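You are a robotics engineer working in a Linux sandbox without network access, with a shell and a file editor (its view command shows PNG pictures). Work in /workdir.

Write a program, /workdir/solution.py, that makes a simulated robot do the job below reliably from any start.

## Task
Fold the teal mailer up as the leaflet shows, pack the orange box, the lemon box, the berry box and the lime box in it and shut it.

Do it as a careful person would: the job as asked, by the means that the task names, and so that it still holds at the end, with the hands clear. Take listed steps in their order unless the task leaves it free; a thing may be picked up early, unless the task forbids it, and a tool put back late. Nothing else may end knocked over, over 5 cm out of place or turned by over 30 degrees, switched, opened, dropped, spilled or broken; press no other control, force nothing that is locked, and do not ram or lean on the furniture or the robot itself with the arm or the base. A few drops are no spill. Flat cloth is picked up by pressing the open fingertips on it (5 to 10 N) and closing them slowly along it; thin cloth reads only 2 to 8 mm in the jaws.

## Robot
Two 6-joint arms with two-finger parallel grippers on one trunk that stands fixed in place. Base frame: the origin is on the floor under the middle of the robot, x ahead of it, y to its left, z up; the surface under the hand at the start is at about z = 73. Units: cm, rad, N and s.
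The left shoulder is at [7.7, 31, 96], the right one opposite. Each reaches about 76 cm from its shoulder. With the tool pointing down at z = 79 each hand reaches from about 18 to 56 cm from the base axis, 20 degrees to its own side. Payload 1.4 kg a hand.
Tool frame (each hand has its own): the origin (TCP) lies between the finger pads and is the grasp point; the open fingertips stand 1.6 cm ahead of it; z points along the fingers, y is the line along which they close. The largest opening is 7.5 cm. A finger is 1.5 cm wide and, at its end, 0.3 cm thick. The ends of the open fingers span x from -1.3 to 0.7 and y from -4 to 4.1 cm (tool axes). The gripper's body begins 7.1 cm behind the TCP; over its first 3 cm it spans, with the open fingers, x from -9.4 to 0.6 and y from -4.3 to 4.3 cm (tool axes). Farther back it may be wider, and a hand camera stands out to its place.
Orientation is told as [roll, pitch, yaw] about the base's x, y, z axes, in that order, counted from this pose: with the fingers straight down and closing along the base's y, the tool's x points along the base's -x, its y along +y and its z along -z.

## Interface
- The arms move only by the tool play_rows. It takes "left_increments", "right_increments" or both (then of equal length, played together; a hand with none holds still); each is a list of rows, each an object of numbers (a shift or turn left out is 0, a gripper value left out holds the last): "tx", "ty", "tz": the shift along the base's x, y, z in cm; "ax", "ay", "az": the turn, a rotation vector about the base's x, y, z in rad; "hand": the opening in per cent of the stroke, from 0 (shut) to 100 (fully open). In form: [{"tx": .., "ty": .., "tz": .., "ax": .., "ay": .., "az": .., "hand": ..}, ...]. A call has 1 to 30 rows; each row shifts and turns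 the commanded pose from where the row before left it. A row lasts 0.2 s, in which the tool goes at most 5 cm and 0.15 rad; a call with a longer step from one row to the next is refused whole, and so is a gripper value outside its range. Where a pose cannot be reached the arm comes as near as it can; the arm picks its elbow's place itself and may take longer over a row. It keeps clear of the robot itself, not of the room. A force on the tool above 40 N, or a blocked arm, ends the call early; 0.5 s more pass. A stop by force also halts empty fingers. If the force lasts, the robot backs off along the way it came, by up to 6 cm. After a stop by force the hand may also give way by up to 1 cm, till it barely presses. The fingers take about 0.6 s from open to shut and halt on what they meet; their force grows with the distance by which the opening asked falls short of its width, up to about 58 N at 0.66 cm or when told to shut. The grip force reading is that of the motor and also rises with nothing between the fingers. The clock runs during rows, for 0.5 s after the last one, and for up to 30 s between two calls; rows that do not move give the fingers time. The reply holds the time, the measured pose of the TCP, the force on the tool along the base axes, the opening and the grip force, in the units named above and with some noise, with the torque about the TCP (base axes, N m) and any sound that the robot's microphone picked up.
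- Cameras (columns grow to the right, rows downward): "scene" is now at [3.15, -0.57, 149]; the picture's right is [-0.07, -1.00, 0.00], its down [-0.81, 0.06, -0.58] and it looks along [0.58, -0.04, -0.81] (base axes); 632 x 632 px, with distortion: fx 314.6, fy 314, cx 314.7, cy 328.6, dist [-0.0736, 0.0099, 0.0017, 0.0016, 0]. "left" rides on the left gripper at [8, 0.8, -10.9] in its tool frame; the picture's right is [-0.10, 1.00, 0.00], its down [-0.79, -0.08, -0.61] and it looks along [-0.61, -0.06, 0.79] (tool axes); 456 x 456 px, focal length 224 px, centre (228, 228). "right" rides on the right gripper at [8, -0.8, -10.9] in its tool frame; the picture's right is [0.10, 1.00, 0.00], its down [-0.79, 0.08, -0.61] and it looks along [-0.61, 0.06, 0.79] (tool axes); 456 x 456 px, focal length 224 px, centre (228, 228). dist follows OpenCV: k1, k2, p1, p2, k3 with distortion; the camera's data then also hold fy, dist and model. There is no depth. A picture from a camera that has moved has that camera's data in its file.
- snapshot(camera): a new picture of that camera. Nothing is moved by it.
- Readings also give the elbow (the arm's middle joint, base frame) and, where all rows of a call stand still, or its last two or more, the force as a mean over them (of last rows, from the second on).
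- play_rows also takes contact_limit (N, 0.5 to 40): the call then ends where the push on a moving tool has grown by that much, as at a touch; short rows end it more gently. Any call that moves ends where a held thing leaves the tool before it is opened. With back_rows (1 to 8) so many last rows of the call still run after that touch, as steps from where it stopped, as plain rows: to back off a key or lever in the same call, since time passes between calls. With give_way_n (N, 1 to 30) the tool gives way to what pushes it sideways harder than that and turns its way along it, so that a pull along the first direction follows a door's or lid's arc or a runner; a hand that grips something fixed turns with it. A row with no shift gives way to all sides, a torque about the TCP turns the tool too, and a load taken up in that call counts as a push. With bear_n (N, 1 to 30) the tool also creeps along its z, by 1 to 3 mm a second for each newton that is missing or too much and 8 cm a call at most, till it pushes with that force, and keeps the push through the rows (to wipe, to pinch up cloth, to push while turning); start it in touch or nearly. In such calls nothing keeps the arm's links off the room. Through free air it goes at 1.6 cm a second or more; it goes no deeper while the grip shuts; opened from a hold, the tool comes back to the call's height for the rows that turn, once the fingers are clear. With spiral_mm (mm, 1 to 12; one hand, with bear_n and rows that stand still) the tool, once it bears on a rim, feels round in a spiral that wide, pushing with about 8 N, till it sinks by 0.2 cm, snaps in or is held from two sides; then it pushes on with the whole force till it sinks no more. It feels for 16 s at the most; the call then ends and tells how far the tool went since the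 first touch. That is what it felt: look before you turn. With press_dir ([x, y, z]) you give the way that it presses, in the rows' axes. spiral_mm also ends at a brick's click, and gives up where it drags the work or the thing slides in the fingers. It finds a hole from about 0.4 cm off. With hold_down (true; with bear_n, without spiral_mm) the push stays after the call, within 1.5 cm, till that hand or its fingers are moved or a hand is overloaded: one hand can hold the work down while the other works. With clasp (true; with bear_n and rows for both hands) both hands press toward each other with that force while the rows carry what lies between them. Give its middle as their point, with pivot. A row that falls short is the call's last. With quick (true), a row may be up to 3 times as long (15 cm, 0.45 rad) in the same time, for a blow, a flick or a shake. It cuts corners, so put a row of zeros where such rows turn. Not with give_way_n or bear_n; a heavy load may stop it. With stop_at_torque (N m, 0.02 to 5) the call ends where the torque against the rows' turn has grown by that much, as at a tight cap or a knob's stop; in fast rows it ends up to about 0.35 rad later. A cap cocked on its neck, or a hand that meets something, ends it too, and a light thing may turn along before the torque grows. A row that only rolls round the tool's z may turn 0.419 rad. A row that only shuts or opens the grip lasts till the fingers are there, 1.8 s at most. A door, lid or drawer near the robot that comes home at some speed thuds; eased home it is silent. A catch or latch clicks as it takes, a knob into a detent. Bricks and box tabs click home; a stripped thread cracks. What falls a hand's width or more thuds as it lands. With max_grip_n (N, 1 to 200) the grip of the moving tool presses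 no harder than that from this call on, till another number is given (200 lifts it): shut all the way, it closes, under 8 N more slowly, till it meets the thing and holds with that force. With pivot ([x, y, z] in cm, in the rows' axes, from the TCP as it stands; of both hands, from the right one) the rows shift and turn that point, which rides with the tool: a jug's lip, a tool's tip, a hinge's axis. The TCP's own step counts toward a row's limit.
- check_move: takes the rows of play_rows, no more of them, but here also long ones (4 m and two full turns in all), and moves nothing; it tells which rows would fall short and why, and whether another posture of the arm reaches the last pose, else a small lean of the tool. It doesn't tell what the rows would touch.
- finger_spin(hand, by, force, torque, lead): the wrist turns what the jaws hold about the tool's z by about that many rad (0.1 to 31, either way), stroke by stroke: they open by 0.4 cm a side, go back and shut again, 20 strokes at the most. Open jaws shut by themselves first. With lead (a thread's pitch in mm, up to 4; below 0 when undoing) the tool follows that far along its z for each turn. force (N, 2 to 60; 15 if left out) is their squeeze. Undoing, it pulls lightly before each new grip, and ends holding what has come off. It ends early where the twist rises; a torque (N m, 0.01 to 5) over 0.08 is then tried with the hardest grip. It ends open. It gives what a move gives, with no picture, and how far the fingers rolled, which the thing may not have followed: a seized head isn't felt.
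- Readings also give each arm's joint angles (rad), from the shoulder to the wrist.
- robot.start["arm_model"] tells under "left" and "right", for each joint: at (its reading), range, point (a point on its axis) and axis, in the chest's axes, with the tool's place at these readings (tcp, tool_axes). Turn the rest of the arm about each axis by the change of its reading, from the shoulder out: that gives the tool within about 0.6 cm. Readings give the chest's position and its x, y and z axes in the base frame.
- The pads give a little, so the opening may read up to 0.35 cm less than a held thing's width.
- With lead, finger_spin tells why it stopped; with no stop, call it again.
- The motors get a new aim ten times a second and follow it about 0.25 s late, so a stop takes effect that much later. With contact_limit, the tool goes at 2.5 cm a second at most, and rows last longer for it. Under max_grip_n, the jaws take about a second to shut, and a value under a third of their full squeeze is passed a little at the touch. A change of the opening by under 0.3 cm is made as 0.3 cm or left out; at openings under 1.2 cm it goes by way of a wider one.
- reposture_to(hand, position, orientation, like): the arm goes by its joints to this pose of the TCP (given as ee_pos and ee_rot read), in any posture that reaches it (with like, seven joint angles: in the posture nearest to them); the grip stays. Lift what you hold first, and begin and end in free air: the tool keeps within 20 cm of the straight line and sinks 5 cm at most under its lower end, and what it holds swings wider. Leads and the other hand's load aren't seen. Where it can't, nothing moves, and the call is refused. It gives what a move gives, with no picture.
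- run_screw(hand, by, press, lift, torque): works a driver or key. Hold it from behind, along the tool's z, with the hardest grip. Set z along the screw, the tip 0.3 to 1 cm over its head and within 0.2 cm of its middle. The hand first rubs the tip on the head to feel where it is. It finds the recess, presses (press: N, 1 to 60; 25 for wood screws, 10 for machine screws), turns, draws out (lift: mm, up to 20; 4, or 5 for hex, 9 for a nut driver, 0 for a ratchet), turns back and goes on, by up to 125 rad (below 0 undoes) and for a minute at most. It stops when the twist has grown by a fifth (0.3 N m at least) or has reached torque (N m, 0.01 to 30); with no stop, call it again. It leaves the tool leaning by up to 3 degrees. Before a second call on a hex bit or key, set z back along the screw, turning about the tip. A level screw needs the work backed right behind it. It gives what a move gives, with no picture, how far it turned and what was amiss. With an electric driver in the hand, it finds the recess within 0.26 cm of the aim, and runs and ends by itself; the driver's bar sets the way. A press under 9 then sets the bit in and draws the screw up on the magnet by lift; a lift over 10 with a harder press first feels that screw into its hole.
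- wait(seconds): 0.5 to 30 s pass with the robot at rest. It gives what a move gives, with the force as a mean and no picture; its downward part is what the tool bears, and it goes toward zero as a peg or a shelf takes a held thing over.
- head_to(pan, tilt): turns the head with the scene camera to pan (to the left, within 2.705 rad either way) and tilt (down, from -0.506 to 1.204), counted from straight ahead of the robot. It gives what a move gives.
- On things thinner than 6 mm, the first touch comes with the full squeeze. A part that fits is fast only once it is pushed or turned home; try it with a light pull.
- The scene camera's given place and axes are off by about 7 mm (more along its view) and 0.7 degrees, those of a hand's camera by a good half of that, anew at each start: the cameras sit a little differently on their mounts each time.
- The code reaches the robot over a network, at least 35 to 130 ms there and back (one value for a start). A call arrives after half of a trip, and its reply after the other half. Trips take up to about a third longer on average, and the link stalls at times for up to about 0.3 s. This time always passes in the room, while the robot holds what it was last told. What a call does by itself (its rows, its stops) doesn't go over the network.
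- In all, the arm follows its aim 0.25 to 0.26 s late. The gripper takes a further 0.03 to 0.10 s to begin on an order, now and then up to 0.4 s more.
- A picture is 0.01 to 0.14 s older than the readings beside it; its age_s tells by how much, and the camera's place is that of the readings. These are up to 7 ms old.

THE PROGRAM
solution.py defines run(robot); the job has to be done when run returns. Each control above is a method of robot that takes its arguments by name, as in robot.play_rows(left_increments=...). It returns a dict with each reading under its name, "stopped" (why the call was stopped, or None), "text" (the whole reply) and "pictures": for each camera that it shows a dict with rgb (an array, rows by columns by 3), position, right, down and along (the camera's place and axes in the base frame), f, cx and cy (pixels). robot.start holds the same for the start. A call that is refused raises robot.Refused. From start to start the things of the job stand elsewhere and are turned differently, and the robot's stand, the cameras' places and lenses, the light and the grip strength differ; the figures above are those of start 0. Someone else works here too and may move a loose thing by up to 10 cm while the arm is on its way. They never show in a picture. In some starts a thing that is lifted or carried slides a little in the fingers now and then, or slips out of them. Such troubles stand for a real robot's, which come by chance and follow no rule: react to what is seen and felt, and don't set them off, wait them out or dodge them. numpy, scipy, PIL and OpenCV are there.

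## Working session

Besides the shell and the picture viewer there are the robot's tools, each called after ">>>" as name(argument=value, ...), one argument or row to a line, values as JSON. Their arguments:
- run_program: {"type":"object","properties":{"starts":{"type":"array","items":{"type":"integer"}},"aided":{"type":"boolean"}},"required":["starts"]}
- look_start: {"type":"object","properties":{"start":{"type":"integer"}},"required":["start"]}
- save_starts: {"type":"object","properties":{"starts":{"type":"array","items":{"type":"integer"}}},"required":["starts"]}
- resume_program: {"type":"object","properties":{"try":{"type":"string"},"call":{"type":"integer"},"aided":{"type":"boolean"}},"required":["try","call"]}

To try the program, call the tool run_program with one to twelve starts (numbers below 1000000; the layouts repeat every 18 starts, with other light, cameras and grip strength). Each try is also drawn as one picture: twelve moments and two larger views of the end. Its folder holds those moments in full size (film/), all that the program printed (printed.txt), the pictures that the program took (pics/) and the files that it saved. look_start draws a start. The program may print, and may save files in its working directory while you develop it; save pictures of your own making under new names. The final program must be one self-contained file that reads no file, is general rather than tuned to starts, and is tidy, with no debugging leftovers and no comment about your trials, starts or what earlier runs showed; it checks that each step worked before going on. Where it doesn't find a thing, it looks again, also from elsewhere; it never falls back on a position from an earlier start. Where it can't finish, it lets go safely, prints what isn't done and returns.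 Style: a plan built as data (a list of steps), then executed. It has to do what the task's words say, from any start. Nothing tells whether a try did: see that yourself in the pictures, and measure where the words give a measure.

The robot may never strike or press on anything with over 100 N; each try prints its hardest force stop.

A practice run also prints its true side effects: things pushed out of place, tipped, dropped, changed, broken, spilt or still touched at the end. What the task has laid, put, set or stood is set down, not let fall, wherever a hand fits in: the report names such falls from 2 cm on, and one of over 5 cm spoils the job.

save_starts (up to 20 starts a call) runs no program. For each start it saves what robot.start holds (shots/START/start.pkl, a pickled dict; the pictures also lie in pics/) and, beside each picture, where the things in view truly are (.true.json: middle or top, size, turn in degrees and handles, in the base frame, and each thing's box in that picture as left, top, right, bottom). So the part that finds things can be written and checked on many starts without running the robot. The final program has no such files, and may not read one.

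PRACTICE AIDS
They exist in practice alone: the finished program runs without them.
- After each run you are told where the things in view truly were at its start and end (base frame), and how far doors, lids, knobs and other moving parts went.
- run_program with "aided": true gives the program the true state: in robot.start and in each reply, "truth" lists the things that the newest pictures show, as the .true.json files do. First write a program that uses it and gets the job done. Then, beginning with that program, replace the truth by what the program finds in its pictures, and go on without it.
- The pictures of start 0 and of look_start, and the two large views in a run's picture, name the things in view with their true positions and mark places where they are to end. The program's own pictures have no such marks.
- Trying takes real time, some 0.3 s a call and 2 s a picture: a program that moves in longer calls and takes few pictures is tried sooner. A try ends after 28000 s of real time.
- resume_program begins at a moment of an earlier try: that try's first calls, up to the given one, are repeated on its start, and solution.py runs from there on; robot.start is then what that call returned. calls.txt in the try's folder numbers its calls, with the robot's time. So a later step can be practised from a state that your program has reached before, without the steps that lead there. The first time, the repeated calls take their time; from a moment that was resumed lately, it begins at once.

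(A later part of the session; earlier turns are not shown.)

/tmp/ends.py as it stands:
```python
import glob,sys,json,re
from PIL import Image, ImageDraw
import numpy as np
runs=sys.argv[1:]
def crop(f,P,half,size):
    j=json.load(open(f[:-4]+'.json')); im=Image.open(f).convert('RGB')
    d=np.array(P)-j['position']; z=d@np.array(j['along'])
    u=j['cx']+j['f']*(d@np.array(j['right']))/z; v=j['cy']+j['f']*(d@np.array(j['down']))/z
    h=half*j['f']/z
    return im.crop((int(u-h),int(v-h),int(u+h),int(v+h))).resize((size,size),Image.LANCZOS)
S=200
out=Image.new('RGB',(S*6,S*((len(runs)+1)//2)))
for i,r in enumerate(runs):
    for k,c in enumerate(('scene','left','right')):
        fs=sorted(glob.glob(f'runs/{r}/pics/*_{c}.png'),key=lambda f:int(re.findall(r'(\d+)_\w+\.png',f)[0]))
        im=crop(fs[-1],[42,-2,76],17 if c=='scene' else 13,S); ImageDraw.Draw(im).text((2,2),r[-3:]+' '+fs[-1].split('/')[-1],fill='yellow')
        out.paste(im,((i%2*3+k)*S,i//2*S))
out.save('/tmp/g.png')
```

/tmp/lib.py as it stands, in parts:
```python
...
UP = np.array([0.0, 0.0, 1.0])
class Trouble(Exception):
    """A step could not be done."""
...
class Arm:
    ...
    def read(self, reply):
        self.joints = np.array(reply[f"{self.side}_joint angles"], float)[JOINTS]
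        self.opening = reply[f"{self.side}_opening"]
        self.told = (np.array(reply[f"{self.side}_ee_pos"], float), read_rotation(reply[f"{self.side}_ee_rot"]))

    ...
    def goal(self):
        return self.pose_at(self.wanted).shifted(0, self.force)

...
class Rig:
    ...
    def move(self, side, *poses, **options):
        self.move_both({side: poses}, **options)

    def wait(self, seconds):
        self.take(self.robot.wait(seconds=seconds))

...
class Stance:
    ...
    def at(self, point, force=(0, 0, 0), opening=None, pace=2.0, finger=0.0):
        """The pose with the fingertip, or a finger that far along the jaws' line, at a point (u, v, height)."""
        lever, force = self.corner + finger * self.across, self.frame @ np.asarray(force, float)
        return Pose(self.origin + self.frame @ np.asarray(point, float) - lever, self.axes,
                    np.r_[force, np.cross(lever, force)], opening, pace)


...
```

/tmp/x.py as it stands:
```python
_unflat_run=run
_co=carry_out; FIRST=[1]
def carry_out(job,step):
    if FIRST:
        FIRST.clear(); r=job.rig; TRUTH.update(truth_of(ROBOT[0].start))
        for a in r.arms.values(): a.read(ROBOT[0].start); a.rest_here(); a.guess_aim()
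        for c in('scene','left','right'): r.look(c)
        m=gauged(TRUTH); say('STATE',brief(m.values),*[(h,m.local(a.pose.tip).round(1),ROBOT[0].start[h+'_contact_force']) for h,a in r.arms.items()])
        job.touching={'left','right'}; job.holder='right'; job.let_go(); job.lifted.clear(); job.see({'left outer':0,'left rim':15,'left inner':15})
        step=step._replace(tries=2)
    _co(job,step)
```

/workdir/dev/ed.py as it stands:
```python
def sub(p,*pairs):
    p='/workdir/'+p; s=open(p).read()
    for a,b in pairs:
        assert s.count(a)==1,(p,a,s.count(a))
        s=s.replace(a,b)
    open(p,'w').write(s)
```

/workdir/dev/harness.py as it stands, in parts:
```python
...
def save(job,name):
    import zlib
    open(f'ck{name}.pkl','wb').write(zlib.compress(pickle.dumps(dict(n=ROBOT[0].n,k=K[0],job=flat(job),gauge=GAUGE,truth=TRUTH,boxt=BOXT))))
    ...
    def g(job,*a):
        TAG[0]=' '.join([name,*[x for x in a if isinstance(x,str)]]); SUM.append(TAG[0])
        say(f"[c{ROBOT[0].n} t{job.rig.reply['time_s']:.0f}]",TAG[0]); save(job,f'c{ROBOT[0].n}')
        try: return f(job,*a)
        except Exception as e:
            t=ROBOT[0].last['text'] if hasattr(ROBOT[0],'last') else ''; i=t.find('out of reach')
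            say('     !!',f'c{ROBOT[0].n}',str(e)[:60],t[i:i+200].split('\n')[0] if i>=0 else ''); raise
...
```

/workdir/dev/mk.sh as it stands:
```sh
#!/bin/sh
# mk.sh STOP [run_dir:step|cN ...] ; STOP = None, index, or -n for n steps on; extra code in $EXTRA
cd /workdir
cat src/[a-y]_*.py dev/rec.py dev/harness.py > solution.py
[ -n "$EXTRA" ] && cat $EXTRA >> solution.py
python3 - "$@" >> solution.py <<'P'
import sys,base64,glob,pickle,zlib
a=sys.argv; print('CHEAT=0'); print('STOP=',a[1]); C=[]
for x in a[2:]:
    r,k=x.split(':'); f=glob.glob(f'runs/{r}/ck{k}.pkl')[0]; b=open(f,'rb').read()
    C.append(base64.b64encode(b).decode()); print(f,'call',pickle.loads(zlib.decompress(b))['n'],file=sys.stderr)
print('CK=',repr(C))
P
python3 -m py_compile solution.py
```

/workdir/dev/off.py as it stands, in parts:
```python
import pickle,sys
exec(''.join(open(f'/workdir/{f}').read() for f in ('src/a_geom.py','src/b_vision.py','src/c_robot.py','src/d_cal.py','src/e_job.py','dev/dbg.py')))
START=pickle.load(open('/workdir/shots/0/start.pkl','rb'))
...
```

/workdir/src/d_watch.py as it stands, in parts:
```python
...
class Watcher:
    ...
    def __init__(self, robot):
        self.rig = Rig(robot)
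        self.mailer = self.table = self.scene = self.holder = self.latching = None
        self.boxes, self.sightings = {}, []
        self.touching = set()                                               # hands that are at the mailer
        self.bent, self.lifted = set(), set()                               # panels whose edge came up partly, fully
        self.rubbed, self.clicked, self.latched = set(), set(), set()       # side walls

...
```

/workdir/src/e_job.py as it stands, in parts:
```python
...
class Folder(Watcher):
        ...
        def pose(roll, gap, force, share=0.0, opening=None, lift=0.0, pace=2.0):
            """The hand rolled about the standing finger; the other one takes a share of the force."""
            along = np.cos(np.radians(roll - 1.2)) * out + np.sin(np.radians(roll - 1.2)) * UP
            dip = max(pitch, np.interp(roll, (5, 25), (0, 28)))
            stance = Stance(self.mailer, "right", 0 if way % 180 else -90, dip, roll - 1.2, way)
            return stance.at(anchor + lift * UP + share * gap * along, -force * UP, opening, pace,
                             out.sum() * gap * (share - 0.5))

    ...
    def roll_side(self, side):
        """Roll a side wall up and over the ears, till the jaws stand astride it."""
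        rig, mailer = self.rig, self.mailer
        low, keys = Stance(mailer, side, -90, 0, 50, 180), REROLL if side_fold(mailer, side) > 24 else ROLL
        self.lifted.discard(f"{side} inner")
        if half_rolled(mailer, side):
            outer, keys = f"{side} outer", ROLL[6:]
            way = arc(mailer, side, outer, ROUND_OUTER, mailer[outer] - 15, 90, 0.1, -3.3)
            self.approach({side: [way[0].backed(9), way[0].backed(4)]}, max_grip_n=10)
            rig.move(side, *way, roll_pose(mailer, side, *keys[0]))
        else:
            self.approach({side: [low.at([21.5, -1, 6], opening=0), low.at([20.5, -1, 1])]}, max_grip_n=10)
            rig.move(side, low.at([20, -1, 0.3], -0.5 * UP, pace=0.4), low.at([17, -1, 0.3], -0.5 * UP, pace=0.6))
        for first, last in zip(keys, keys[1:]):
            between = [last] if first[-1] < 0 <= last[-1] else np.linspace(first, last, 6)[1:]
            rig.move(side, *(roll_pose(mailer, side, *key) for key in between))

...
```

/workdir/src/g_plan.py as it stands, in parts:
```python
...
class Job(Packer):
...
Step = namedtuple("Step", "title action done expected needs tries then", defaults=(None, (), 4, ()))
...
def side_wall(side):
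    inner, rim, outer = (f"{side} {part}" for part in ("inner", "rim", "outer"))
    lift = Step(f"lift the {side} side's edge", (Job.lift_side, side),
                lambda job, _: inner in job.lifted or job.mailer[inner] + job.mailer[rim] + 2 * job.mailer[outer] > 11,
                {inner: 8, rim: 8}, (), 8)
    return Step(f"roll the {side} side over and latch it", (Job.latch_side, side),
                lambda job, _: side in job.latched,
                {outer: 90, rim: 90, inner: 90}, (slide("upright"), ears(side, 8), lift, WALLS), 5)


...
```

```bash
cd /workdir && awk '$1>=385 && $1<=426' runs/181_start101/calls.txt | awk '{printf "%s:%s(%s) ", $1,substr($4,1,4),$2}'; ls runs/181_start101/pics | grep png | awk -F_ '$1>=380 && $1<=492' | tr '\n' ' '; python3 - <<'E'
import glob,re,sys
sys.argv=['x']
exec(open('/tmp/ends.py').read().split('S=200')[0])
S=260
names=['427_left','433_scene','452_scene','453_left','492_scene','493_left','508_scene','509_left','515_scene','564_scene','565_left','566_right']
out=Image.new('RGB',(S*4,S*3))
for i,n in enumerate(names):
    f=f'runs/181_start101/pics/{n}.png'
    im=crop(f,[42,0 if 'scene' in n else 4,76],24 if 'scene' in n else 13,S); ImageDraw.Draw(im).text((2,2),n,fill='yellow')
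    out.paste(im,(i%4*S,i//4*S))
out.save('/tmp/g.png')
E
```

```text
385:play(779.7) 386:play(781.3) 387:play(783.0) 388:wait(787.5) 389:play(790.1) 390:play(793.3) 391:snap(793.4) 392:snap(793.4) 393:snap(793.5) 394:play(797.8) 395:play(799.3) 396:play(800.1) 397:play(800.8) 398:snap(800.9) 399:play(802.6) 400:play(805.9) 401:play(807.1) 402:play(807.8) 403:play(810.8) 404:wait(814.4) 405:play(818.0) 406:play(821.1) 407:play(823.7) 408:play(825.1) 409:play(825.8) 410:play(826.6) 411:play(829.0) 412:wait(832.5) 413:play(836.5) 414:play(838.1) 415:play(840.6) 416:play(841.8) 417:snap(841.9) 418:snap(841.9) 419:snap(842.0) 420:play(848.7) 421:play(850.2) 422:play(851.0) 423:play(851.8) 424:play(852.5) 425:play(854.1) 426:play(857.1) 390_scene.png 391_left.png 392_right.png 399_scene.png 408_scene.png 409_left.png 410_right.png 417_scene.png 426_scene.png 427_left.png 428_right.png 433_scene.png 452_scene.png 453_left.png 454_right.png 492_scene.png 
```

View /tmp/g.png

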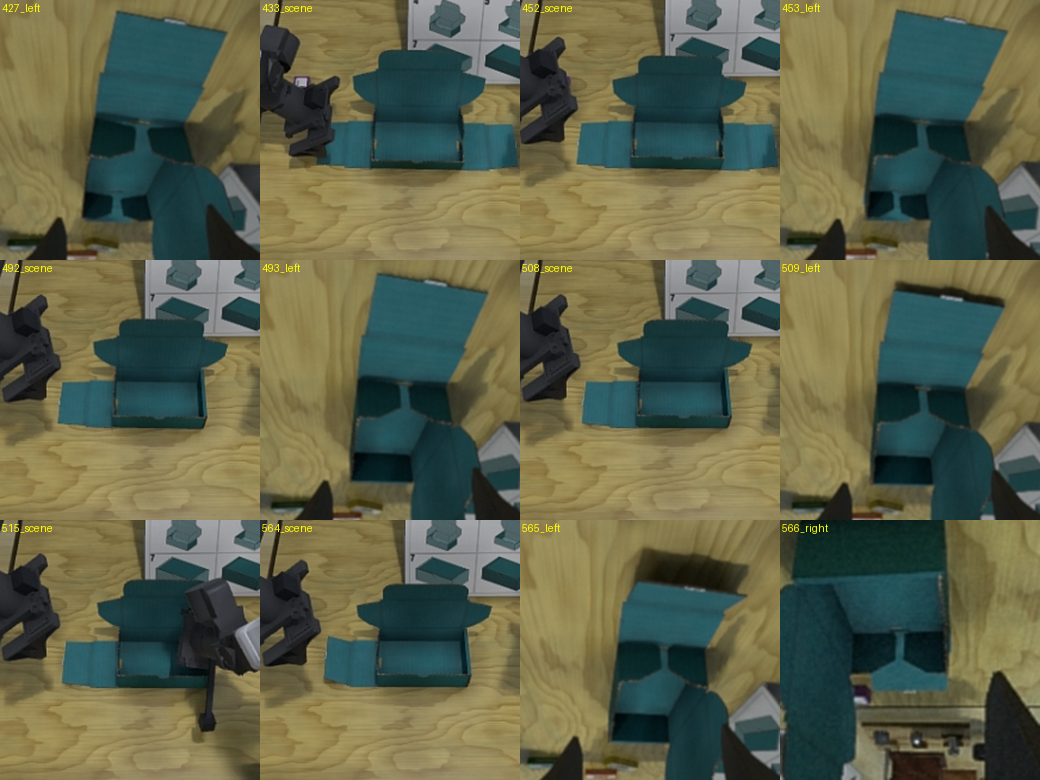

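```bash
cd /workdir && cp -r src bak/src_186 && cat > solution.py <<'E'
def show(tag, r):
    out=[]
    for t in r.get('truth') or []:
        n=t['name']
        if n=='teal mailer': out.append(f"M{t['centre']} yaw{t['yaw']} tilt{t['tilt']}")
        elif n.startswith('teal mailer') and ('left' in n or 'front wall' in n or 'back wall' in n): out.append(f"{n[12:]}={t['now']}@{t['centre']}" if 'outer' in n or 'top' in n else f"{n[12:]}={t['now']}")
    print(tag, *out)
def state(robot, tag):
    r=robot.wait(seconds=0.5)
    print(tag, 'L',r['left_ee_pos'],r['left_ee_rot'],r['left_contact_force'],r['left_opening'],'R',r['right_ee_pos'],r['right_contact_force'])
    for c in ('scene','left','right'): show('   '+c, robot.snapshot(camera=c))
def run(robot):
    state(robot,'a')
    robot.play_rows(left_increments=[{'ty':-0.43,'tz':0.43}]*3)
    state(robot,'b')
E
```

```text
(no output)
```

>>> resume_program(
  try="181_start101",
  call=486,
  aided=true,
)

```text
start 101: the program ran to its end; ended at 961 s after 9 calls; force stops 0; side effects: sampler is still touched; picture: runs/187_start101/film.png
truly, at the start (base frame, cm): teal mailer middle [28.3, -8.4, 73.1], turned -90.0 degrees; orange box middle [26.4, 13.1, 73.9], turned -13.0 degrees; teal mailer inside top [28.7, -8.3, 73.2], turned -90.0 degrees; lemon box middle [42.1, -37.9, 73.9], turned -35.0 degrees; berry box middle [43.9, 6.7, 74.0], turned 130.0 degrees; lime box middle [25.2, -37.6, 73.9], turned 4.0 degrees; teal mailer left outer wall middle [28.3, 2.4, 73.1], turned to 0.0 degrees (shut 90.0, open 0.0); teal mailer left wall top middle [28.2, 5.2, 73.1], turned to 0.0 degrees (shut 90.0, open 0.0); teal mailer left front ear middle [21.0, 1.8, 73.1], turned to -0.0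 degrees (shut 90.0, open 0.0); teal mailer left inner wall middle [28.2, 7.8, 73.1], turned to 0.0 degrees (shut 90.0, open 0.0); teal mailer left back ear middle [35.5, 1.8, 73.1], turned to 0.0 degrees (shut 90.0, open 0.0); teal mailer front wall middle [20.9, -8.4, 73.1], turned to -0.0 degrees (shut 90.0, open 0.0); teal mailer back wall middle [35.7, -8.3, 73.1], turned to -0.0 degrees (shut 90.0, open 0.0); teal mailer left lid wing middle [43.1, 1.0, 73.1], turned to -0.0 degrees (shut 90.0, open 0.0); teal mailer lid middle [43.0, -8.3, 73.1], turned to -0.0 degrees (shut 90.0, open 0.0); teal mailer right inner wall middle [28.3, -24.5, 73.1], turned to -0.0 degrees (shut 90.0, open 0.0)
truly, at the end (base frame, cm): teal mailer middle [42.8, -5.3, 73.1], turned -91.0 degrees; orange box middle [37.5, -46.5, 73.9], turned -180.0 degrees; teal mailer inside top [43.2, -5.3, 73.2], turned -91.0 degrees; lemon box middle [42.1, -37.9, 73.9], turned -35.0 degrees; berry box middle [53.6, 18.9, 73.9], turned 179.0 degrees; lime box middle [25.2, -37.6, 73.9], turned 4.0 degrees; teal mailer right inner wall middle [42.6, -13.1, 75.7], turned to 87.8 degrees (shut 90.0, open 0.0); teal mailer right outer wall middle [42.6, -13.6, 75.6], turned to 89.4 degrees (shut 90.0, open 0.0); teal mailer right front ear middle [39.8, -13.3, 75.4], turned to 89.4 degrees (shut 90.0, open 0.0); teal mailer left inner wall middle [43.1, 10.4, 74.5], turned to 33.7 degrees (shut 90.0, open 0.0); teal mailer right wall top middle [42.6, -13.4, 78.1], turned to 91.4 degrees (shut 90.0, open 0.0); teal mailer right back ear middle [45.5, -13.5, 75.5], turned to 89.4 degrees (shut 90.0, open 0.0); teal mailer front wall middle [37.9, -5.2, 75.6], turned to 90.8 degrees (shut 90.0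, open 0.0); teal mailer left wall top middle [43.0, 8.2, 73.1], turned to 0.1 degrees (shut 90.0, open 0.0); teal mailer back wall middle [47.7, -5.4, 75.6], turned to 88.4 degrees (shut 90.0, open 0.0); teal mailer left outer wall middle [43.0, 5.5, 73.1], turned to 0.0 degrees (shut 90.0, open 0.0)
truly, parts that move: teal mailer left outer wall turns from 90 (shut) to 0 (open) degrees: 0 at the start, -2.6 to 0.8 on the way, 0 at the end; teal mailer left wall top turns from 90 (shut) to 0 (open) degrees: 0 at the start, -5.1 to 11.2 on the way, 0.1 at the end; teal mailer left front ear turns from 90 (shut) to 0 (open) degrees: -0 at the start, -27.7 to 152.9 on the way, 90.4 at the end; teal mailer left inner wall turns from 90 (shut) to 0 (open) degrees: 0 at the start, 0 to 69 on the way, 33.7 at the end; teal mailer left back ear turns from 90 (shut) to 0 (open) degrees: 0 at the start, -8.7 to 150.1 on the way, 88.3 at the end; teal mailer front wall turns from 90 (shut) to 0 (open) degrees: -0 at the start, -0 to 149.8 on the way, 90.8 at the end; teal mailer back wall turns from 90 (shut) to 0 (open) degrees: -0 at the start, -0.2 to 144.8 on the way, 88.4 at the end; teal mailer left lid wing turns from 90 (shut) to 0 (open) degrees: -0 at the start, -0 to 0.5 on the way, 0.3 at the end
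a L [42.06, 10.51, 79.1] [-0.899, -0.009, 0.033] [0.3, 2.7, 3.4] 0.0 R [41.58, -9.76, 74.34] [-3.3, -1.8, 19.5]
   scene M[42.8, -5.3, 73.1] yaw-91.0 tilt0 left inner wall=69.0 front wall=90.8 left wall top=5.2@[43.0, 8.2, 73.1] back wall=88.4 left outer wall=-0.1@[43.0, 5.5, 73.1]
   left M[42.8, -5.3, 73.1] yaw-91.0 tilt0 left inner wall=69.0 front wall=90.8 left wall top=5.2@[43.0, 8.2, 73.1] back wall=88.4 left outer wall=-0.1@[43.0, 5.5, 73.1]
   right M[42.8, -5.3, 73.1] yaw-91.0 tilt0 left inner wall=69.0 front wall=90.8 left wall top=5.2@[43.0, 8.2, 73.1] back wall=88.4 left outer wall=-0.1@[43.0, 5.5, 73.1]
b L [41.63, 8.91, 79.24] [-0.874, -0.002, 0.016] [1.2, -0.2, -1.5] 0.0 R [41.59, -9.75, 74.34] [-3.0, -2.0, 19.0]
   scene M[42.8, -5.3, 73.1] yaw-91.0 tilt0 left inner wall=33.7 front wall=90.8 left wall top=0.1@[43.0, 8.2, 73.1] back wall=88.4 left outer wall=0.0@[43.0, 5.5, 73.1]
   left M[42.8, -5.3, 73.1] yaw-91.0 tilt0 left inner wall=33.7 front wall=90.8 left wall top=0.1@[43.0, 8.2, 73.1] back wall=88.4 left outer wall=0.0@[43.0, 5.5, 73.1]
   right M[42.8, -5.3, 73.1] yaw-91.0 tilt0 left inner wall=33.7 front wall=90.8 left wall top=0.1@[43.0, 8.2, 73.1] back wall=88.4 left outer wall=0.0@[43.0, 5.5, 73.1]
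```

```bash
cd /workdir; ls runs/187_start101/pics runs/187_start101/film | tr '\n' ' '; python3 - <<'E'
import glob,re,sys
sys.argv=['x']
exec(open('/tmp/ends.py').read().split('S=200')[0])
S=400
fs=sorted(f for f in glob.glob('runs/187_start101/pics/*.png'))[-6:]
out=Image.new('RGB',(S*3,S*2))
for i,f in enumerate(fs):
    try: im=crop(f,[42,9,77],9 if 'scene' in f else 6,S)
    except Exception: im=Image.open(f).resize((S,S))
    ImageDraw.Draw(im).text((2,2),f.split('/')[-1],fill='yellow')
    out.paste(im,(i%3*S,i//3*S))
out.save('/tmp/g.png')
E
```

```text
runs/187_start101/film: 00_0s.png 01_54s.png 02_84s.png 03_131s.png 04_194s.png 05_243s.png 06_345s.png 07_429s.png 08_601s.png 09_833s.png 10_924s.png 11_961s.png  runs/187_start101/pics: 539_scene.json 539_scene.png 540_left.json 540_left.png 541_right.json 541_right.png 544_scene.json 544_scene.png 545_left.json 545_left.png 546_right.json 546_right.png 
```

View /tmp/g.png

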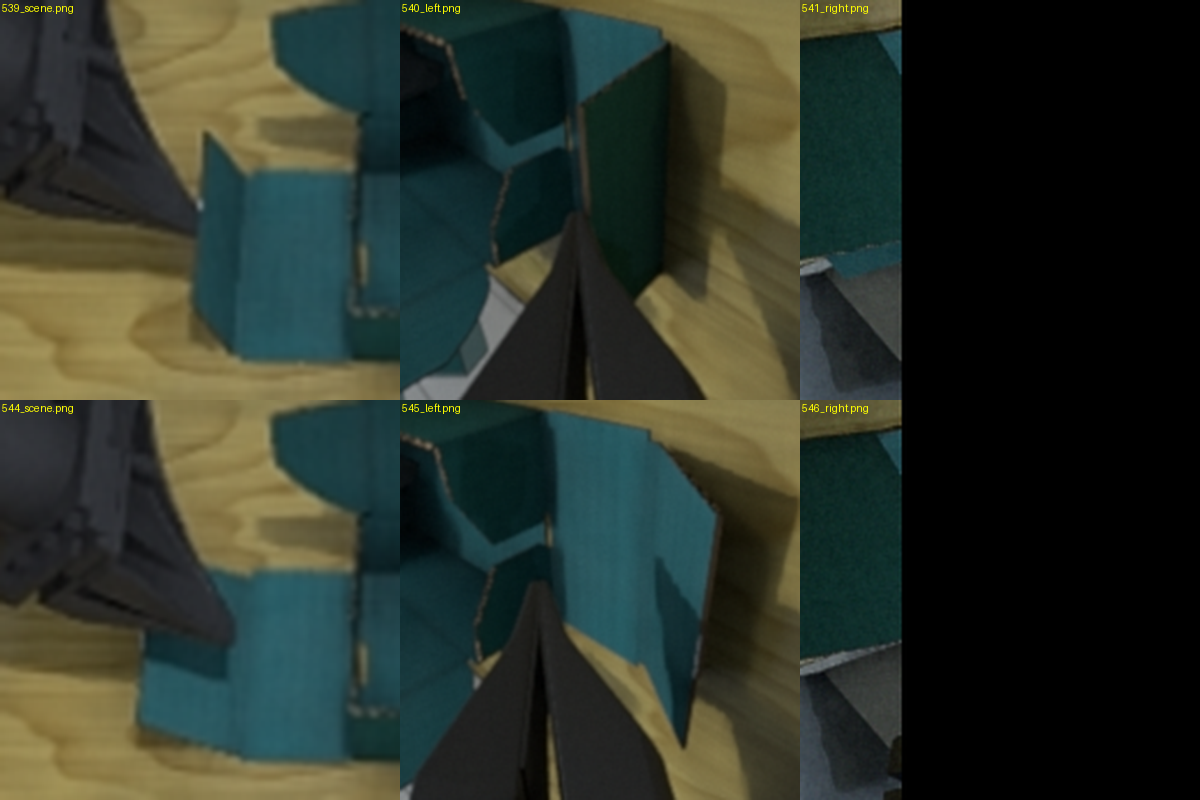

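```bash
cd /workdir && cp bak/src_184/e_job.py src/e_job.py && python3 - <<'E'
exec(open('/workdir/dev/ed.py').read())
sub('src/e_job.py',
('''            rig.move(side, low.at([20, -1, 0.3], -0.5 * UP, pace=0.4), low.at([17, -1, 0.3], -0.5 * UP, pace=0.6))
''','''            rig.move(side, low.at([20.2, -1, 0.2], -2.5 * UP, pace=0.4), low.at([18.4, -1, 0.2], [-1, 0, -2], pace=0.5),
                     low.at([17, -1, 0.3], -0.5 * UP, pace=0.5))
            if np.linalg.norm(rig.arms[side].pose.tip - rig.arms[side].goal.tip) > 0.9:
                raise Trouble("the finger did not get under the side's edge")
'''))
E
diff -r bak/src_184 src; grep -h -A1 "\] latch_side" runs/18[2-6]*/log.txt | grep " 1[67]\.[0-9],"; grep -h " [lr] 1[67]\.[0-9],-1\.[0-9],-\?0\.[0-9] " runs/1[0-8]*/log.txt | cut -c1-70 | tail -20; sed -i 's/step=step._replace(tries=2)/step=step._replace(tries=1)/' /tmp/x.py; EXTRA=/tmp/x.py sh dev/mk.sh -1 182_start101:c459; grep -n "def lift_side" -B32 -A14 src/e_job.py
```

```text
diff -r bak/src_184/e_job.py src/e_job.py
412c412,415
<             rig.move(side, low.at([20, -1, 0.3], -0.5 * UP, pace=0.4), low.at([17, -1, 0.3], -0.5 * UP, pace=0.6))
---
>             rig.move(side, low.at([20.2, -1, 0.2], -2.5 * UP, pace=0.4), low.at([18.4, -1, 0.2], [-1, 0, -2], pace=0.5),
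>                      low.at([17, -1, 0.3], -0.5 * UP, pace=0.5))
>             if np.linalg.norm(rig.arms[side].pose.tip - rig.arms[side].goal.tip) > 0.9:
>                 raise Trouble("the finger did not get under the side's edge")
diff -r bak/src_184/g_plan.py src/g_plan.py
103c103
<     fold("crease the tuck flap", (Job.crease_tuck,), {"tuck": 60}, {"tuck": 72, "lid": -10}, (slide("upright"),)),
---
>     fold("crease the tuck flap", (Job.crease_tuck,), {"tuck": 65}, {"tuck": 72, "lid": -10}, (slide("upright"),), 5),
   . 416 r 17.1,-1.0,0.2 e0.2,0.1,-0.1 o0.0 F1,1,-1 1/3/19/89/84
   . 467 l 17.2,-0.8,0.1 e0.3,0.2,-0.2 o0.0 F1,3,-1 3/4/16/90/88
   . 355 r 17.2,-0.8,0.3 e0.3,0.1,-0.0 o0.0 F1,-0,1 1/4/14/92/86
   . 408 l 17.2,-1.2,0.2 e0.2,-0.0,-0.1 o0.1 F2,2,-2 2/3/19/92/83
   . 498 l 17.3,-1.3,-0.0 e0.2,-0.2,-0.3 o0.0 F0,2,-0 0/-0/32/90/88
   . 497 l 17.1,-1.2,0.2 e0.0,-0.1,-0.1 o0.0 F1,2,-1 0/-0/32/90/88
   495 r 17.1,-1.2,0.1 e0.2,-0.1,-0.2 o0.0 F2,2,-3 rr=2 ri=18 rfe=88 f
   483 r 17.0,-1.1,0.3 e0.1,0.0,-0.0 o0.0 F2,2,-2 rr=3 ri=20 x=41.3 y=
   391 r 17.3,-1.1,0.1 e0.4,0.1,-0.2 o0.0 F1,2,0 rr=2 ri=20 x=39.5 y=2
   . 416 r 17.1,-1.0,0.2 e0.2,0.1,-0.1 o0.0 F1,1,-1 1/3/19/89/84
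   . 408 l 17.2,-1.2,0.2 e0.2,-0.0,-0.1 o0.1 F2,2,-2 2/3/19/92/83
   . 498 l 17.3,-1.3,-0.0 e0.2,-0.2,-0.3 o0.0 F0,2,-0 0/-0/32/90/88
   . 497 l 17.1,-1.2,0.2 e0.0,-0.1,-0.1 o0.0 F1,2,-1 0/-0/32/90/88
279-                             out.sum() * gap * (share - 0.5))
280-
281-        for room, pitch, side in itertools.product((1.2, 0.6, 0), range(least, 40, 4), sides):
282-            arm = rig.arms[side]
283-            poses = [pose(roll, GAP, 0, lift=lift) for roll, lift in ((0, 0), (0, 6), (15, 4), (30, 0))]
284-            if poses[0].room > room and arm.reaches(poses, 0.2):
285-                break
286-        else:
287-            raise Trouble("no hand reaches the edge")
288-        self.rest(OTHER[side])
289-        self.approach({side: [pose(0, GAP, 0, opening=STROKE, lift=6), pose(0, GAP, 0, lift=0.7)]}, max_grip_n=9)
290-        rig.move(side, pose(0, GAP, 2, 0.5, pace=0.3), pose(0, GAP, press / 2, 0.3), pose(0, GAP, press, 0.3))
291-        rig.move(side, *[pose(0, gap, press, 0.3, gap - 2.8)] * 7)
292-        for angles in np.array_split(np.arange(first + 3, target + 1, 3.0), 3):
293-            path = []
294-            for angle in angles:
295-                roll = rate * (angle - first)
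296-                gap = behind * np.cos(np.radians(roll)) + length * np.cos(np.radians(angle - roll))
297-                path.append(pose(roll, gap, min(press + roll, 21), 0, gap - 2.8))
298-            rig.move(side, *path, holding=True)
299-            if arm.opening < gap - 2.2:
300-                break
301-            if angles[-1] > target / 2:
302-                self.bent.add(panel)
303-        rig.wait(4)
304-        if arm.opening > gap - 2.2:
305-            self.lifted.add(panel)
306-        roll = min(roll, rate * max(stays(target) - first, 0))
307-        rig.move(side, pose(roll, gap, press), pose(roll, GAP, 6, 0, STROKE), pose(roll, GAP, 3),
308-                 pose(roll, GAP, 0, lift=0.5), pose(roll, GAP, 0, lift=4), pose(0, GAP, 0, lift=6))
309-        self.touching.clear()
310-
311:    def lift_side(self, side):
312-        """Raise a side's edge; less far if it is bent already, or its crease would get softer than the rim's."""
313-        inner, sign = f"{side} inner", SIDES[side]
314-        self.lift_edge([side], inner, (13.5 * sign, -0.3), 90 - 90 * sign, 5.08, 32, 32 if inner in self.bent else 39)
315-
316-    def sweep(self, side, panel, keys, stiffness, dwell, entry, mailer=None, gap=0):
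317-        """Push a panel past its place, let the crease set, and ease it back; entry lists offsets to come in by."""
318-        mailer, frame = mailer or self.mailer, Stance(self.mailer, side).frame
319-        top = keys[-1][0]
320-        way = arc(mailer, side, panel, keys, max(keys[0][0], mailer[panel] - 20), top, stiffness, gap)
321-        self.approach({side: [way[0].shifted(frame @ offset, opening=gap) for offset in entry]})
322-        self.rig.move(side, *way)
323-        self.rig.wait(dwell)
324-        same_spot = [(key[0], *keys[-1][1:3], *key[3:]) for key in keys]
325-        way = arc(mailer, side, panel, same_spot, top, max(keys[0][0], stays(top) - 8), 0, gap)runs/182_start101/ckc459.pkl call 459
```

>>> resume_program(
  try="181_start101",
  call=486,
  aided=true,
)

```text
start 101: the program ran to its end; ended at 1090 s after 87 calls; force stops 0; side effects: none; picture: runs/188_start101/film.png
truly, at the start (base frame, cm): teal mailer middle [28.3, -8.4, 73.1], turned -90.0 degrees; orange box middle [26.4, 13.1, 73.9], turned -13.0 degrees; teal mailer inside top [28.7, -8.3, 73.2], turned -90.0 degrees; lemon box middle [42.1, -37.9, 73.9], turned -35.0 degrees; berry box middle [43.9, 6.7, 74.0], turned 130.0 degrees; lime box middle [25.2, -37.6, 73.9], turned 4.0 degrees; teal mailer left outer wall middle [28.3, 2.4, 73.1], turned to 0.0 degrees (shut 90.0, open 0.0); teal mailer left wall top middle [28.2, 5.2, 73.1], turned to 0.0 degrees (shut 90.0, open 0.0); teal mailer left front ear middle [21.0, 1.8, 73.1], turned to -0.0 degrees (shut 90.0, open 0.0); teal mailer left inner wall middle [28.2, 7.8, 73.1], turned to 0.0 degrees (shut 90.0, open 0.0); teal mailer left back ear middle [35.5, 1.8, 73.1], turned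 to 0.0 degrees (shut 90.0, open 0.0); teal mailer front wall middle [20.9, -8.4, 73.1], turned to -0.0 degrees (shut 90.0, open 0.0); teal mailer back wall middle [35.7, -8.3, 73.1], turned to -0.0 degrees (shut 90.0, open 0.0); teal mailer left lid wing middle [43.1, 1.0, 73.1], turned to -0.0 degrees (shut 90.0, open 0.0); teal mailer lid middle [43.0, -8.3, 73.1], turned to -0.0 degrees (shut 90.0, open 0.0); teal mailer right inner wall middle [28.3, -24.5, 73.1], turned to -0.0 degrees (shut 90.0, open 0.0)
truly, at the end (base frame, cm): teal mailer middle [42.7, -5.0, 73.1], turned -90.0 degrees; orange box middle [37.5, -46.5, 73.9], turned -180.0 degrees; teal mailer inside top [43.1, -5.0, 73.2], turned -90.0 degrees; lemon box middle [42.1, -37.9, 73.9], turned -35.0 degrees; berry box middle [53.6, 18.9, 73.9], turned 179.0 degrees; lime box middle [25.2, -37.6, 73.9], turned 4.0 degrees; mill crank middle [39.0, 40.3, 76.1], turned -90.0 degrees; ring burr middle [33.5, 48.5, 74.3], turned -120.0 degrees; cracked liner middle [39.5, -59.0, 81.7], turned 90.0 degrees; domed thumb nut middle [45.0, 37.0, 75.0], turned 90.0 degrees; mill spindle middle [51.0, 43.5, 80.0], turned 90.0 degrees; setting wheel middle [45.0, 43.3, 74.4], turned 90.0 degrees; parts board middle [45.0, 40.0, 74.1], turned -90.0 degrees; cone burr middle [51.0, 37.0, 75.1], turned 90.0 degrees; mill body middle [47.0, 60.0, 76.5], turned -90.0 degrees; flask cup middle [37.5, -75.0, 89.6], turned -90.0 degrees
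truly, parts that move: teal mailer left outer wall turns from 90 (shut) to 0 (open) degrees: 0 at the start, -0.2 to 90.5 on the way, 52 at the end; teal mailer left wall top turns from 90 (shut) to 0 (open) degrees: 0 at the start, 0 to 56.8 on the way, 30.8 at the end; teal mailer left front ear turns from 90 (shut) to 0 (open) degrees: -0 at the start, -0 to 90.2 on the way, 89 at the end; teal mailer left inner wall turns from 90 (shut) to 0 (open) degrees: 0 at the start, 0 to 134.9 on the way, 79.1 at the end; teal mailer left back ear turns from 90 (shut) to 0 (open) degrees: 0 at the start, 0 to 90 on the way, 88.7 at the end; teal mailer front wall turns from 90 (shut) to 0 (open) degrees: -0 at the start, -0 to 90.8 on the way, 90.3 at the end; teal mailer back wall turns from 90 (shut) to 0 (open) degrees: -0 at the start, -0 to 89.5 on the way, 89.5 at the end; teal mailer left lid wing turns from 90 (shut) to 0 (open) degrees: -0 at the start, -0 to 0.3 on the way, 0.3 at the end
FAILED 14 could not roll the left side over and latch it
c 546 cpu 10 {}
```

```bash
cd /workdir; cut -c1-150 runs/188_start101/log.txt | head -24
```

```text
== 14 c460
STATE front=91 back=88 lfe=90 lbe=88 lr=5 li=51 rfe=89 rbe=89 ro=89 rr=91 ri=88 x=42.3 y=-5.3 yaw=-91 ('left', array([-17.3,  -1. ,   3.3]), [-0.3, 9.
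     -> front=92 back=89 tuck=8 lfe=83 lbe=88 lo=-2 lr=15 li=16 rfe=90 rbe=90 ro=90 rr=90 ri=90 rw=6 x=35.1 y=-12.8 yaw=-84 ERR tuck+7 li-10 rw+5
[c471 t969] slide upright
     -> lid=0 lw=6 x=42.0 y=-5.0 yaw=-90 ERR lfe-6 lr+15 li-10 lw+6 rw+4
[c485 t989] latch_side left
   . 495 l 17.2,-1.3,-0.0 e0.1,-0.3,-0.3 o0.0 F1,2,-1 0/-0/26/90/88
   . 496 l 14.9,-1.3,2.9 e0.0,-0.3,-0.1 o0.0 F0,2,-1 14/6/38/90/88
   . 497 l 12.4,-0.8,5.7 e-0.0,-0.2,0.0 o0.0 F0,3,-1 43/7/42/90/88
   . 498 l 8.4,-0.8,6.9 e-0.2,-0.3,0.0 o0.0 F-0,2,-0 80/7/42/90/88
   . 499 l 8.8,-0.8,6.3 e-0.3,-0.2,0.2 o2.2 F-0,1,-2 81/6/43/90/89
   . 500 l 8.2,-0.9,5.3 e-0.1,-0.4,-0.0 o3.1 F1,3,1 90/12/56/90/90
   . 501 l 7.6,-0.5,4.7 e0.0,0.1,-0.0 o2.8 F1,-1,2 85/27/83/90/89
   . 502 l 7.3,-0.6,3.6 e0.4,-0.0,-0.1 o3.1 F3,-2,2 85/23/109/90/89
   . 503 l 7.4,-0.6,2.0 e0.2,-0.0,0.0 o2.7 F3,-2,2 89/22/129/89/89
   . 504 l 7.3,0.3,0.3 e-0.1,-0.4,-0.2 o2.6 F1,-3,5 90/20/134/89/89
   . 505 l 7.4,0.4,0.8 e0.0,-0.3,-0.5 o2.6 F-1,-0,-0 90/19/134/89/89
   . 509 l 8.4,1.1,1.7 e0.2,0.3,0.4 o0.6 F-1,0,-3 90/52/127/90/90
   . 510 l 8.4,1.0,1.7 e0.2,0.3,0.4 o0.6 F-2,2,-1 90/54/125/90/90
   . 511 l 8.4,-0.1,-0.1 e0.2,-0.8,-1.4 o0.6 F-1,2,13 90/57/123/90/90
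   . 512 l 7.4,0.8,1.0 e-0.2,0.1,0.1 o2.4 F2,-1,1 89/40/117/89/89
   . 513 l 7.3,0.9,1.3 e-0.1,0.2,-0.0 o2.4 F0,0,-3 89/39/119/89/89
   . 517 l 8.3,0.9,1.4 e0.1,0.2,0.1 o0.6 F-2,3,-0 90/53/126/90/90
   . 518 l 8.3,0.9,1.4 e0.2,0.2,0.1 o0.6 F1,1,-0 90/54/125/90/90
```

```bash
cd /workdir && python3 - <<'E'
exec(open('/workdir/dev/ed.py').read())
sub('src/e_job.py',
('''                raise Trouble("the finger did not get under the side's edge")
''','''                self.too_low.add(side)
                raise Trouble("the finger did not get under the side's edge")
'''),
('''32 if inner in self.bent else 39)
''','''32 if inner in self.bent else 39)
        self.too_low.discard(side)
'''))
sub('src/d_watch.py',('''        self.rubbed, self.clicked''','''        self.too_low = set()                                                # sides whose edge a finger ran into
        self.rubbed, self.clicked'''))
sub('src/g_plan.py',('''    lift = Step(f"lift the {side} side's edge", (Job.lift_side, side),
                lambda job, _: inner in job.lifted or job.mailer[inner] + job.mailer[rim] + 2 * job.mailer[outer] > 11,
                {inner: 8, rim: 8}, (), 8)
''','''
    def edge_up(job, _):
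        shows = job.mailer[inner] + job.mailer[rim] + 2 * job.mailer[outer] > 11
        return inner in job.lifted or shows and side not in job.too_low

    lift = Step(f"lift the {side} side's edge", (Job.lift_side, side), edge_up, {inner: 8, rim: 8}, (), 8)
'''))
E
diff -r bak/src_184 src; cat src/[a-y]_*.py > solution.py; python3 -m py_compile solution.py; grep -c '.\{121,\}' solution.py; grep -n -i "truth\|debug\|pickle\|open(" solution.py; cp solution.py bak/solution_189.py; cp -r src bak/src_189; for f in runs/177*/log.txt runs/182*/log.txt; do grep -A1 "\] lift_side\|\] lift_edge [lr][a-z]* inner" $f | grep -o "a[0-9]* .*->.*" | sed 's/.*\(a[0-9]*\) *->/\1/' | grep -o "^a[0-9]*\|[lr][ri]=[0-9-]*\|[lr][ri][+-][0-9]*" | tr '\n' ' '; echo; done
```

```text
diff -r bak/src_184/d_watch.py src/d_watch.py
23a24
>         self.too_low = set()                                                # sides whose edge a finger ran into
diff -r bak/src_184/e_job.py src/e_job.py
314a315
>         self.too_low.discard(side)
412c413,417
<             rig.move(side, low.at([20, -1, 0.3], -0.5 * UP, pace=0.4), low.at([17, -1, 0.3], -0.5 * UP, pace=0.6))
---
>             rig.move(side, low.at([20.2, -1, 0.2], -2.5 * UP, pace=0.4), low.at([18.4, -1, 0.2], [-1, 0, -2], pace=0.5),
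>                      low.at([17, -1, 0.3], -0.5 * UP, pace=0.5))
>             if np.linalg.norm(rig.arms[side].pose.tip - rig.arms[side].goal.tip) > 0.9:
>                 self.too_low.add(side)
>                 raise Trouble("the finger did not get under the side's edge")
diff -r bak/src_184/g_plan.py src/g_plan.py
70,72c70,75
<     lift = Step(f"lift the {side} side's edge", (Job.lift_side, side),
<                 lambda job, _: inner in job.lifted or job.mailer[inner] + job.mailer[rim] + 2 * job.mailer[outer] > 11,
<                 {inner: 8, rim: 8}, (), 8)
---
> 
>     def edge_up(job, _):
>         shows = job.mailer[inner] + job.mailer[rim] + 2 * job.mailer[outer] > 11
>         return inner in job.lifted or shows and side not in job.too_low
> 
>     lift = Step(f"lift the {side} side's edge", (Job.lift_side, side), edge_up, {inner: 8, rim: 8}, (), 8)
103c106
<     fold("crease the tuck flap", (Job.crease_tuck,), {"tuck": 60}, {"tuck": 72, "lid": -10}, (slide("upright"),)),
---
>     fold("crease the tuck flap", (Job.crease_tuck,), {"tuck": 65}, {"tuck": 72, "lid": -10}, (slide("upright"),), 5),
0
a0 lr=-5 rr=-1 ri=-1 lr-5 a1 lr=-7 li=-3 rr=1 ri=1 lr-7 a12 rr=7 ri=7 lr-7 rr+7 ri-6 a12 lr=3 li=3 li-9 
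a15 rr=3 ri=3 ri-12 a10 lr=6 li=6 lr+4 li-5 
a12 rr=8 ri=8 rr+7 a2 lr=3 li=3 a12 lr=8 li=8 lr+7 li-4 
a10 rr=7 ri=7 rr+5 a15 lr=7 li=7 rr=90 ri=90 lr+7 li-8 
a13 rr=9 ri=9 rr+7 ri-5 a14 lr=7 li=8 lr+7 li-6 
a16 rr=7 ri=7 rr+6 ri-9 a12 lr=5 li=5 lr+5 li-7 
a4 rr=5 ri=4 lr-5 a10 rr=7 ri=6 lr-5 rr+5 ri-5 a14 lr=6 li=6 rr=90 ri=90 lr+6 li-8 
a13 rr=3 ri=3 ri-10 a0 lr=-1 li=0 a11 lr=6 li=7 lr+6 
a19 rr=5 ri=7 ri-12 
a3 rr=3 ri=2 a12 rr=7 ri=6 rr+7 ri-5 a11 lr=5 li=5 lr+6 li-5 
a0 rr=-0 ri=-0 a1 rr=1 ri=1 a11 lr=3 li=2 rr=4 ri=4 rr+4 ri-7 a12 lr=6 li=6 lr+5 li-6 
a10 rr=6 ri=6 rr+4 a12 lr=4 li=5 rr=90 ri=90 lr+6 li-7 
```

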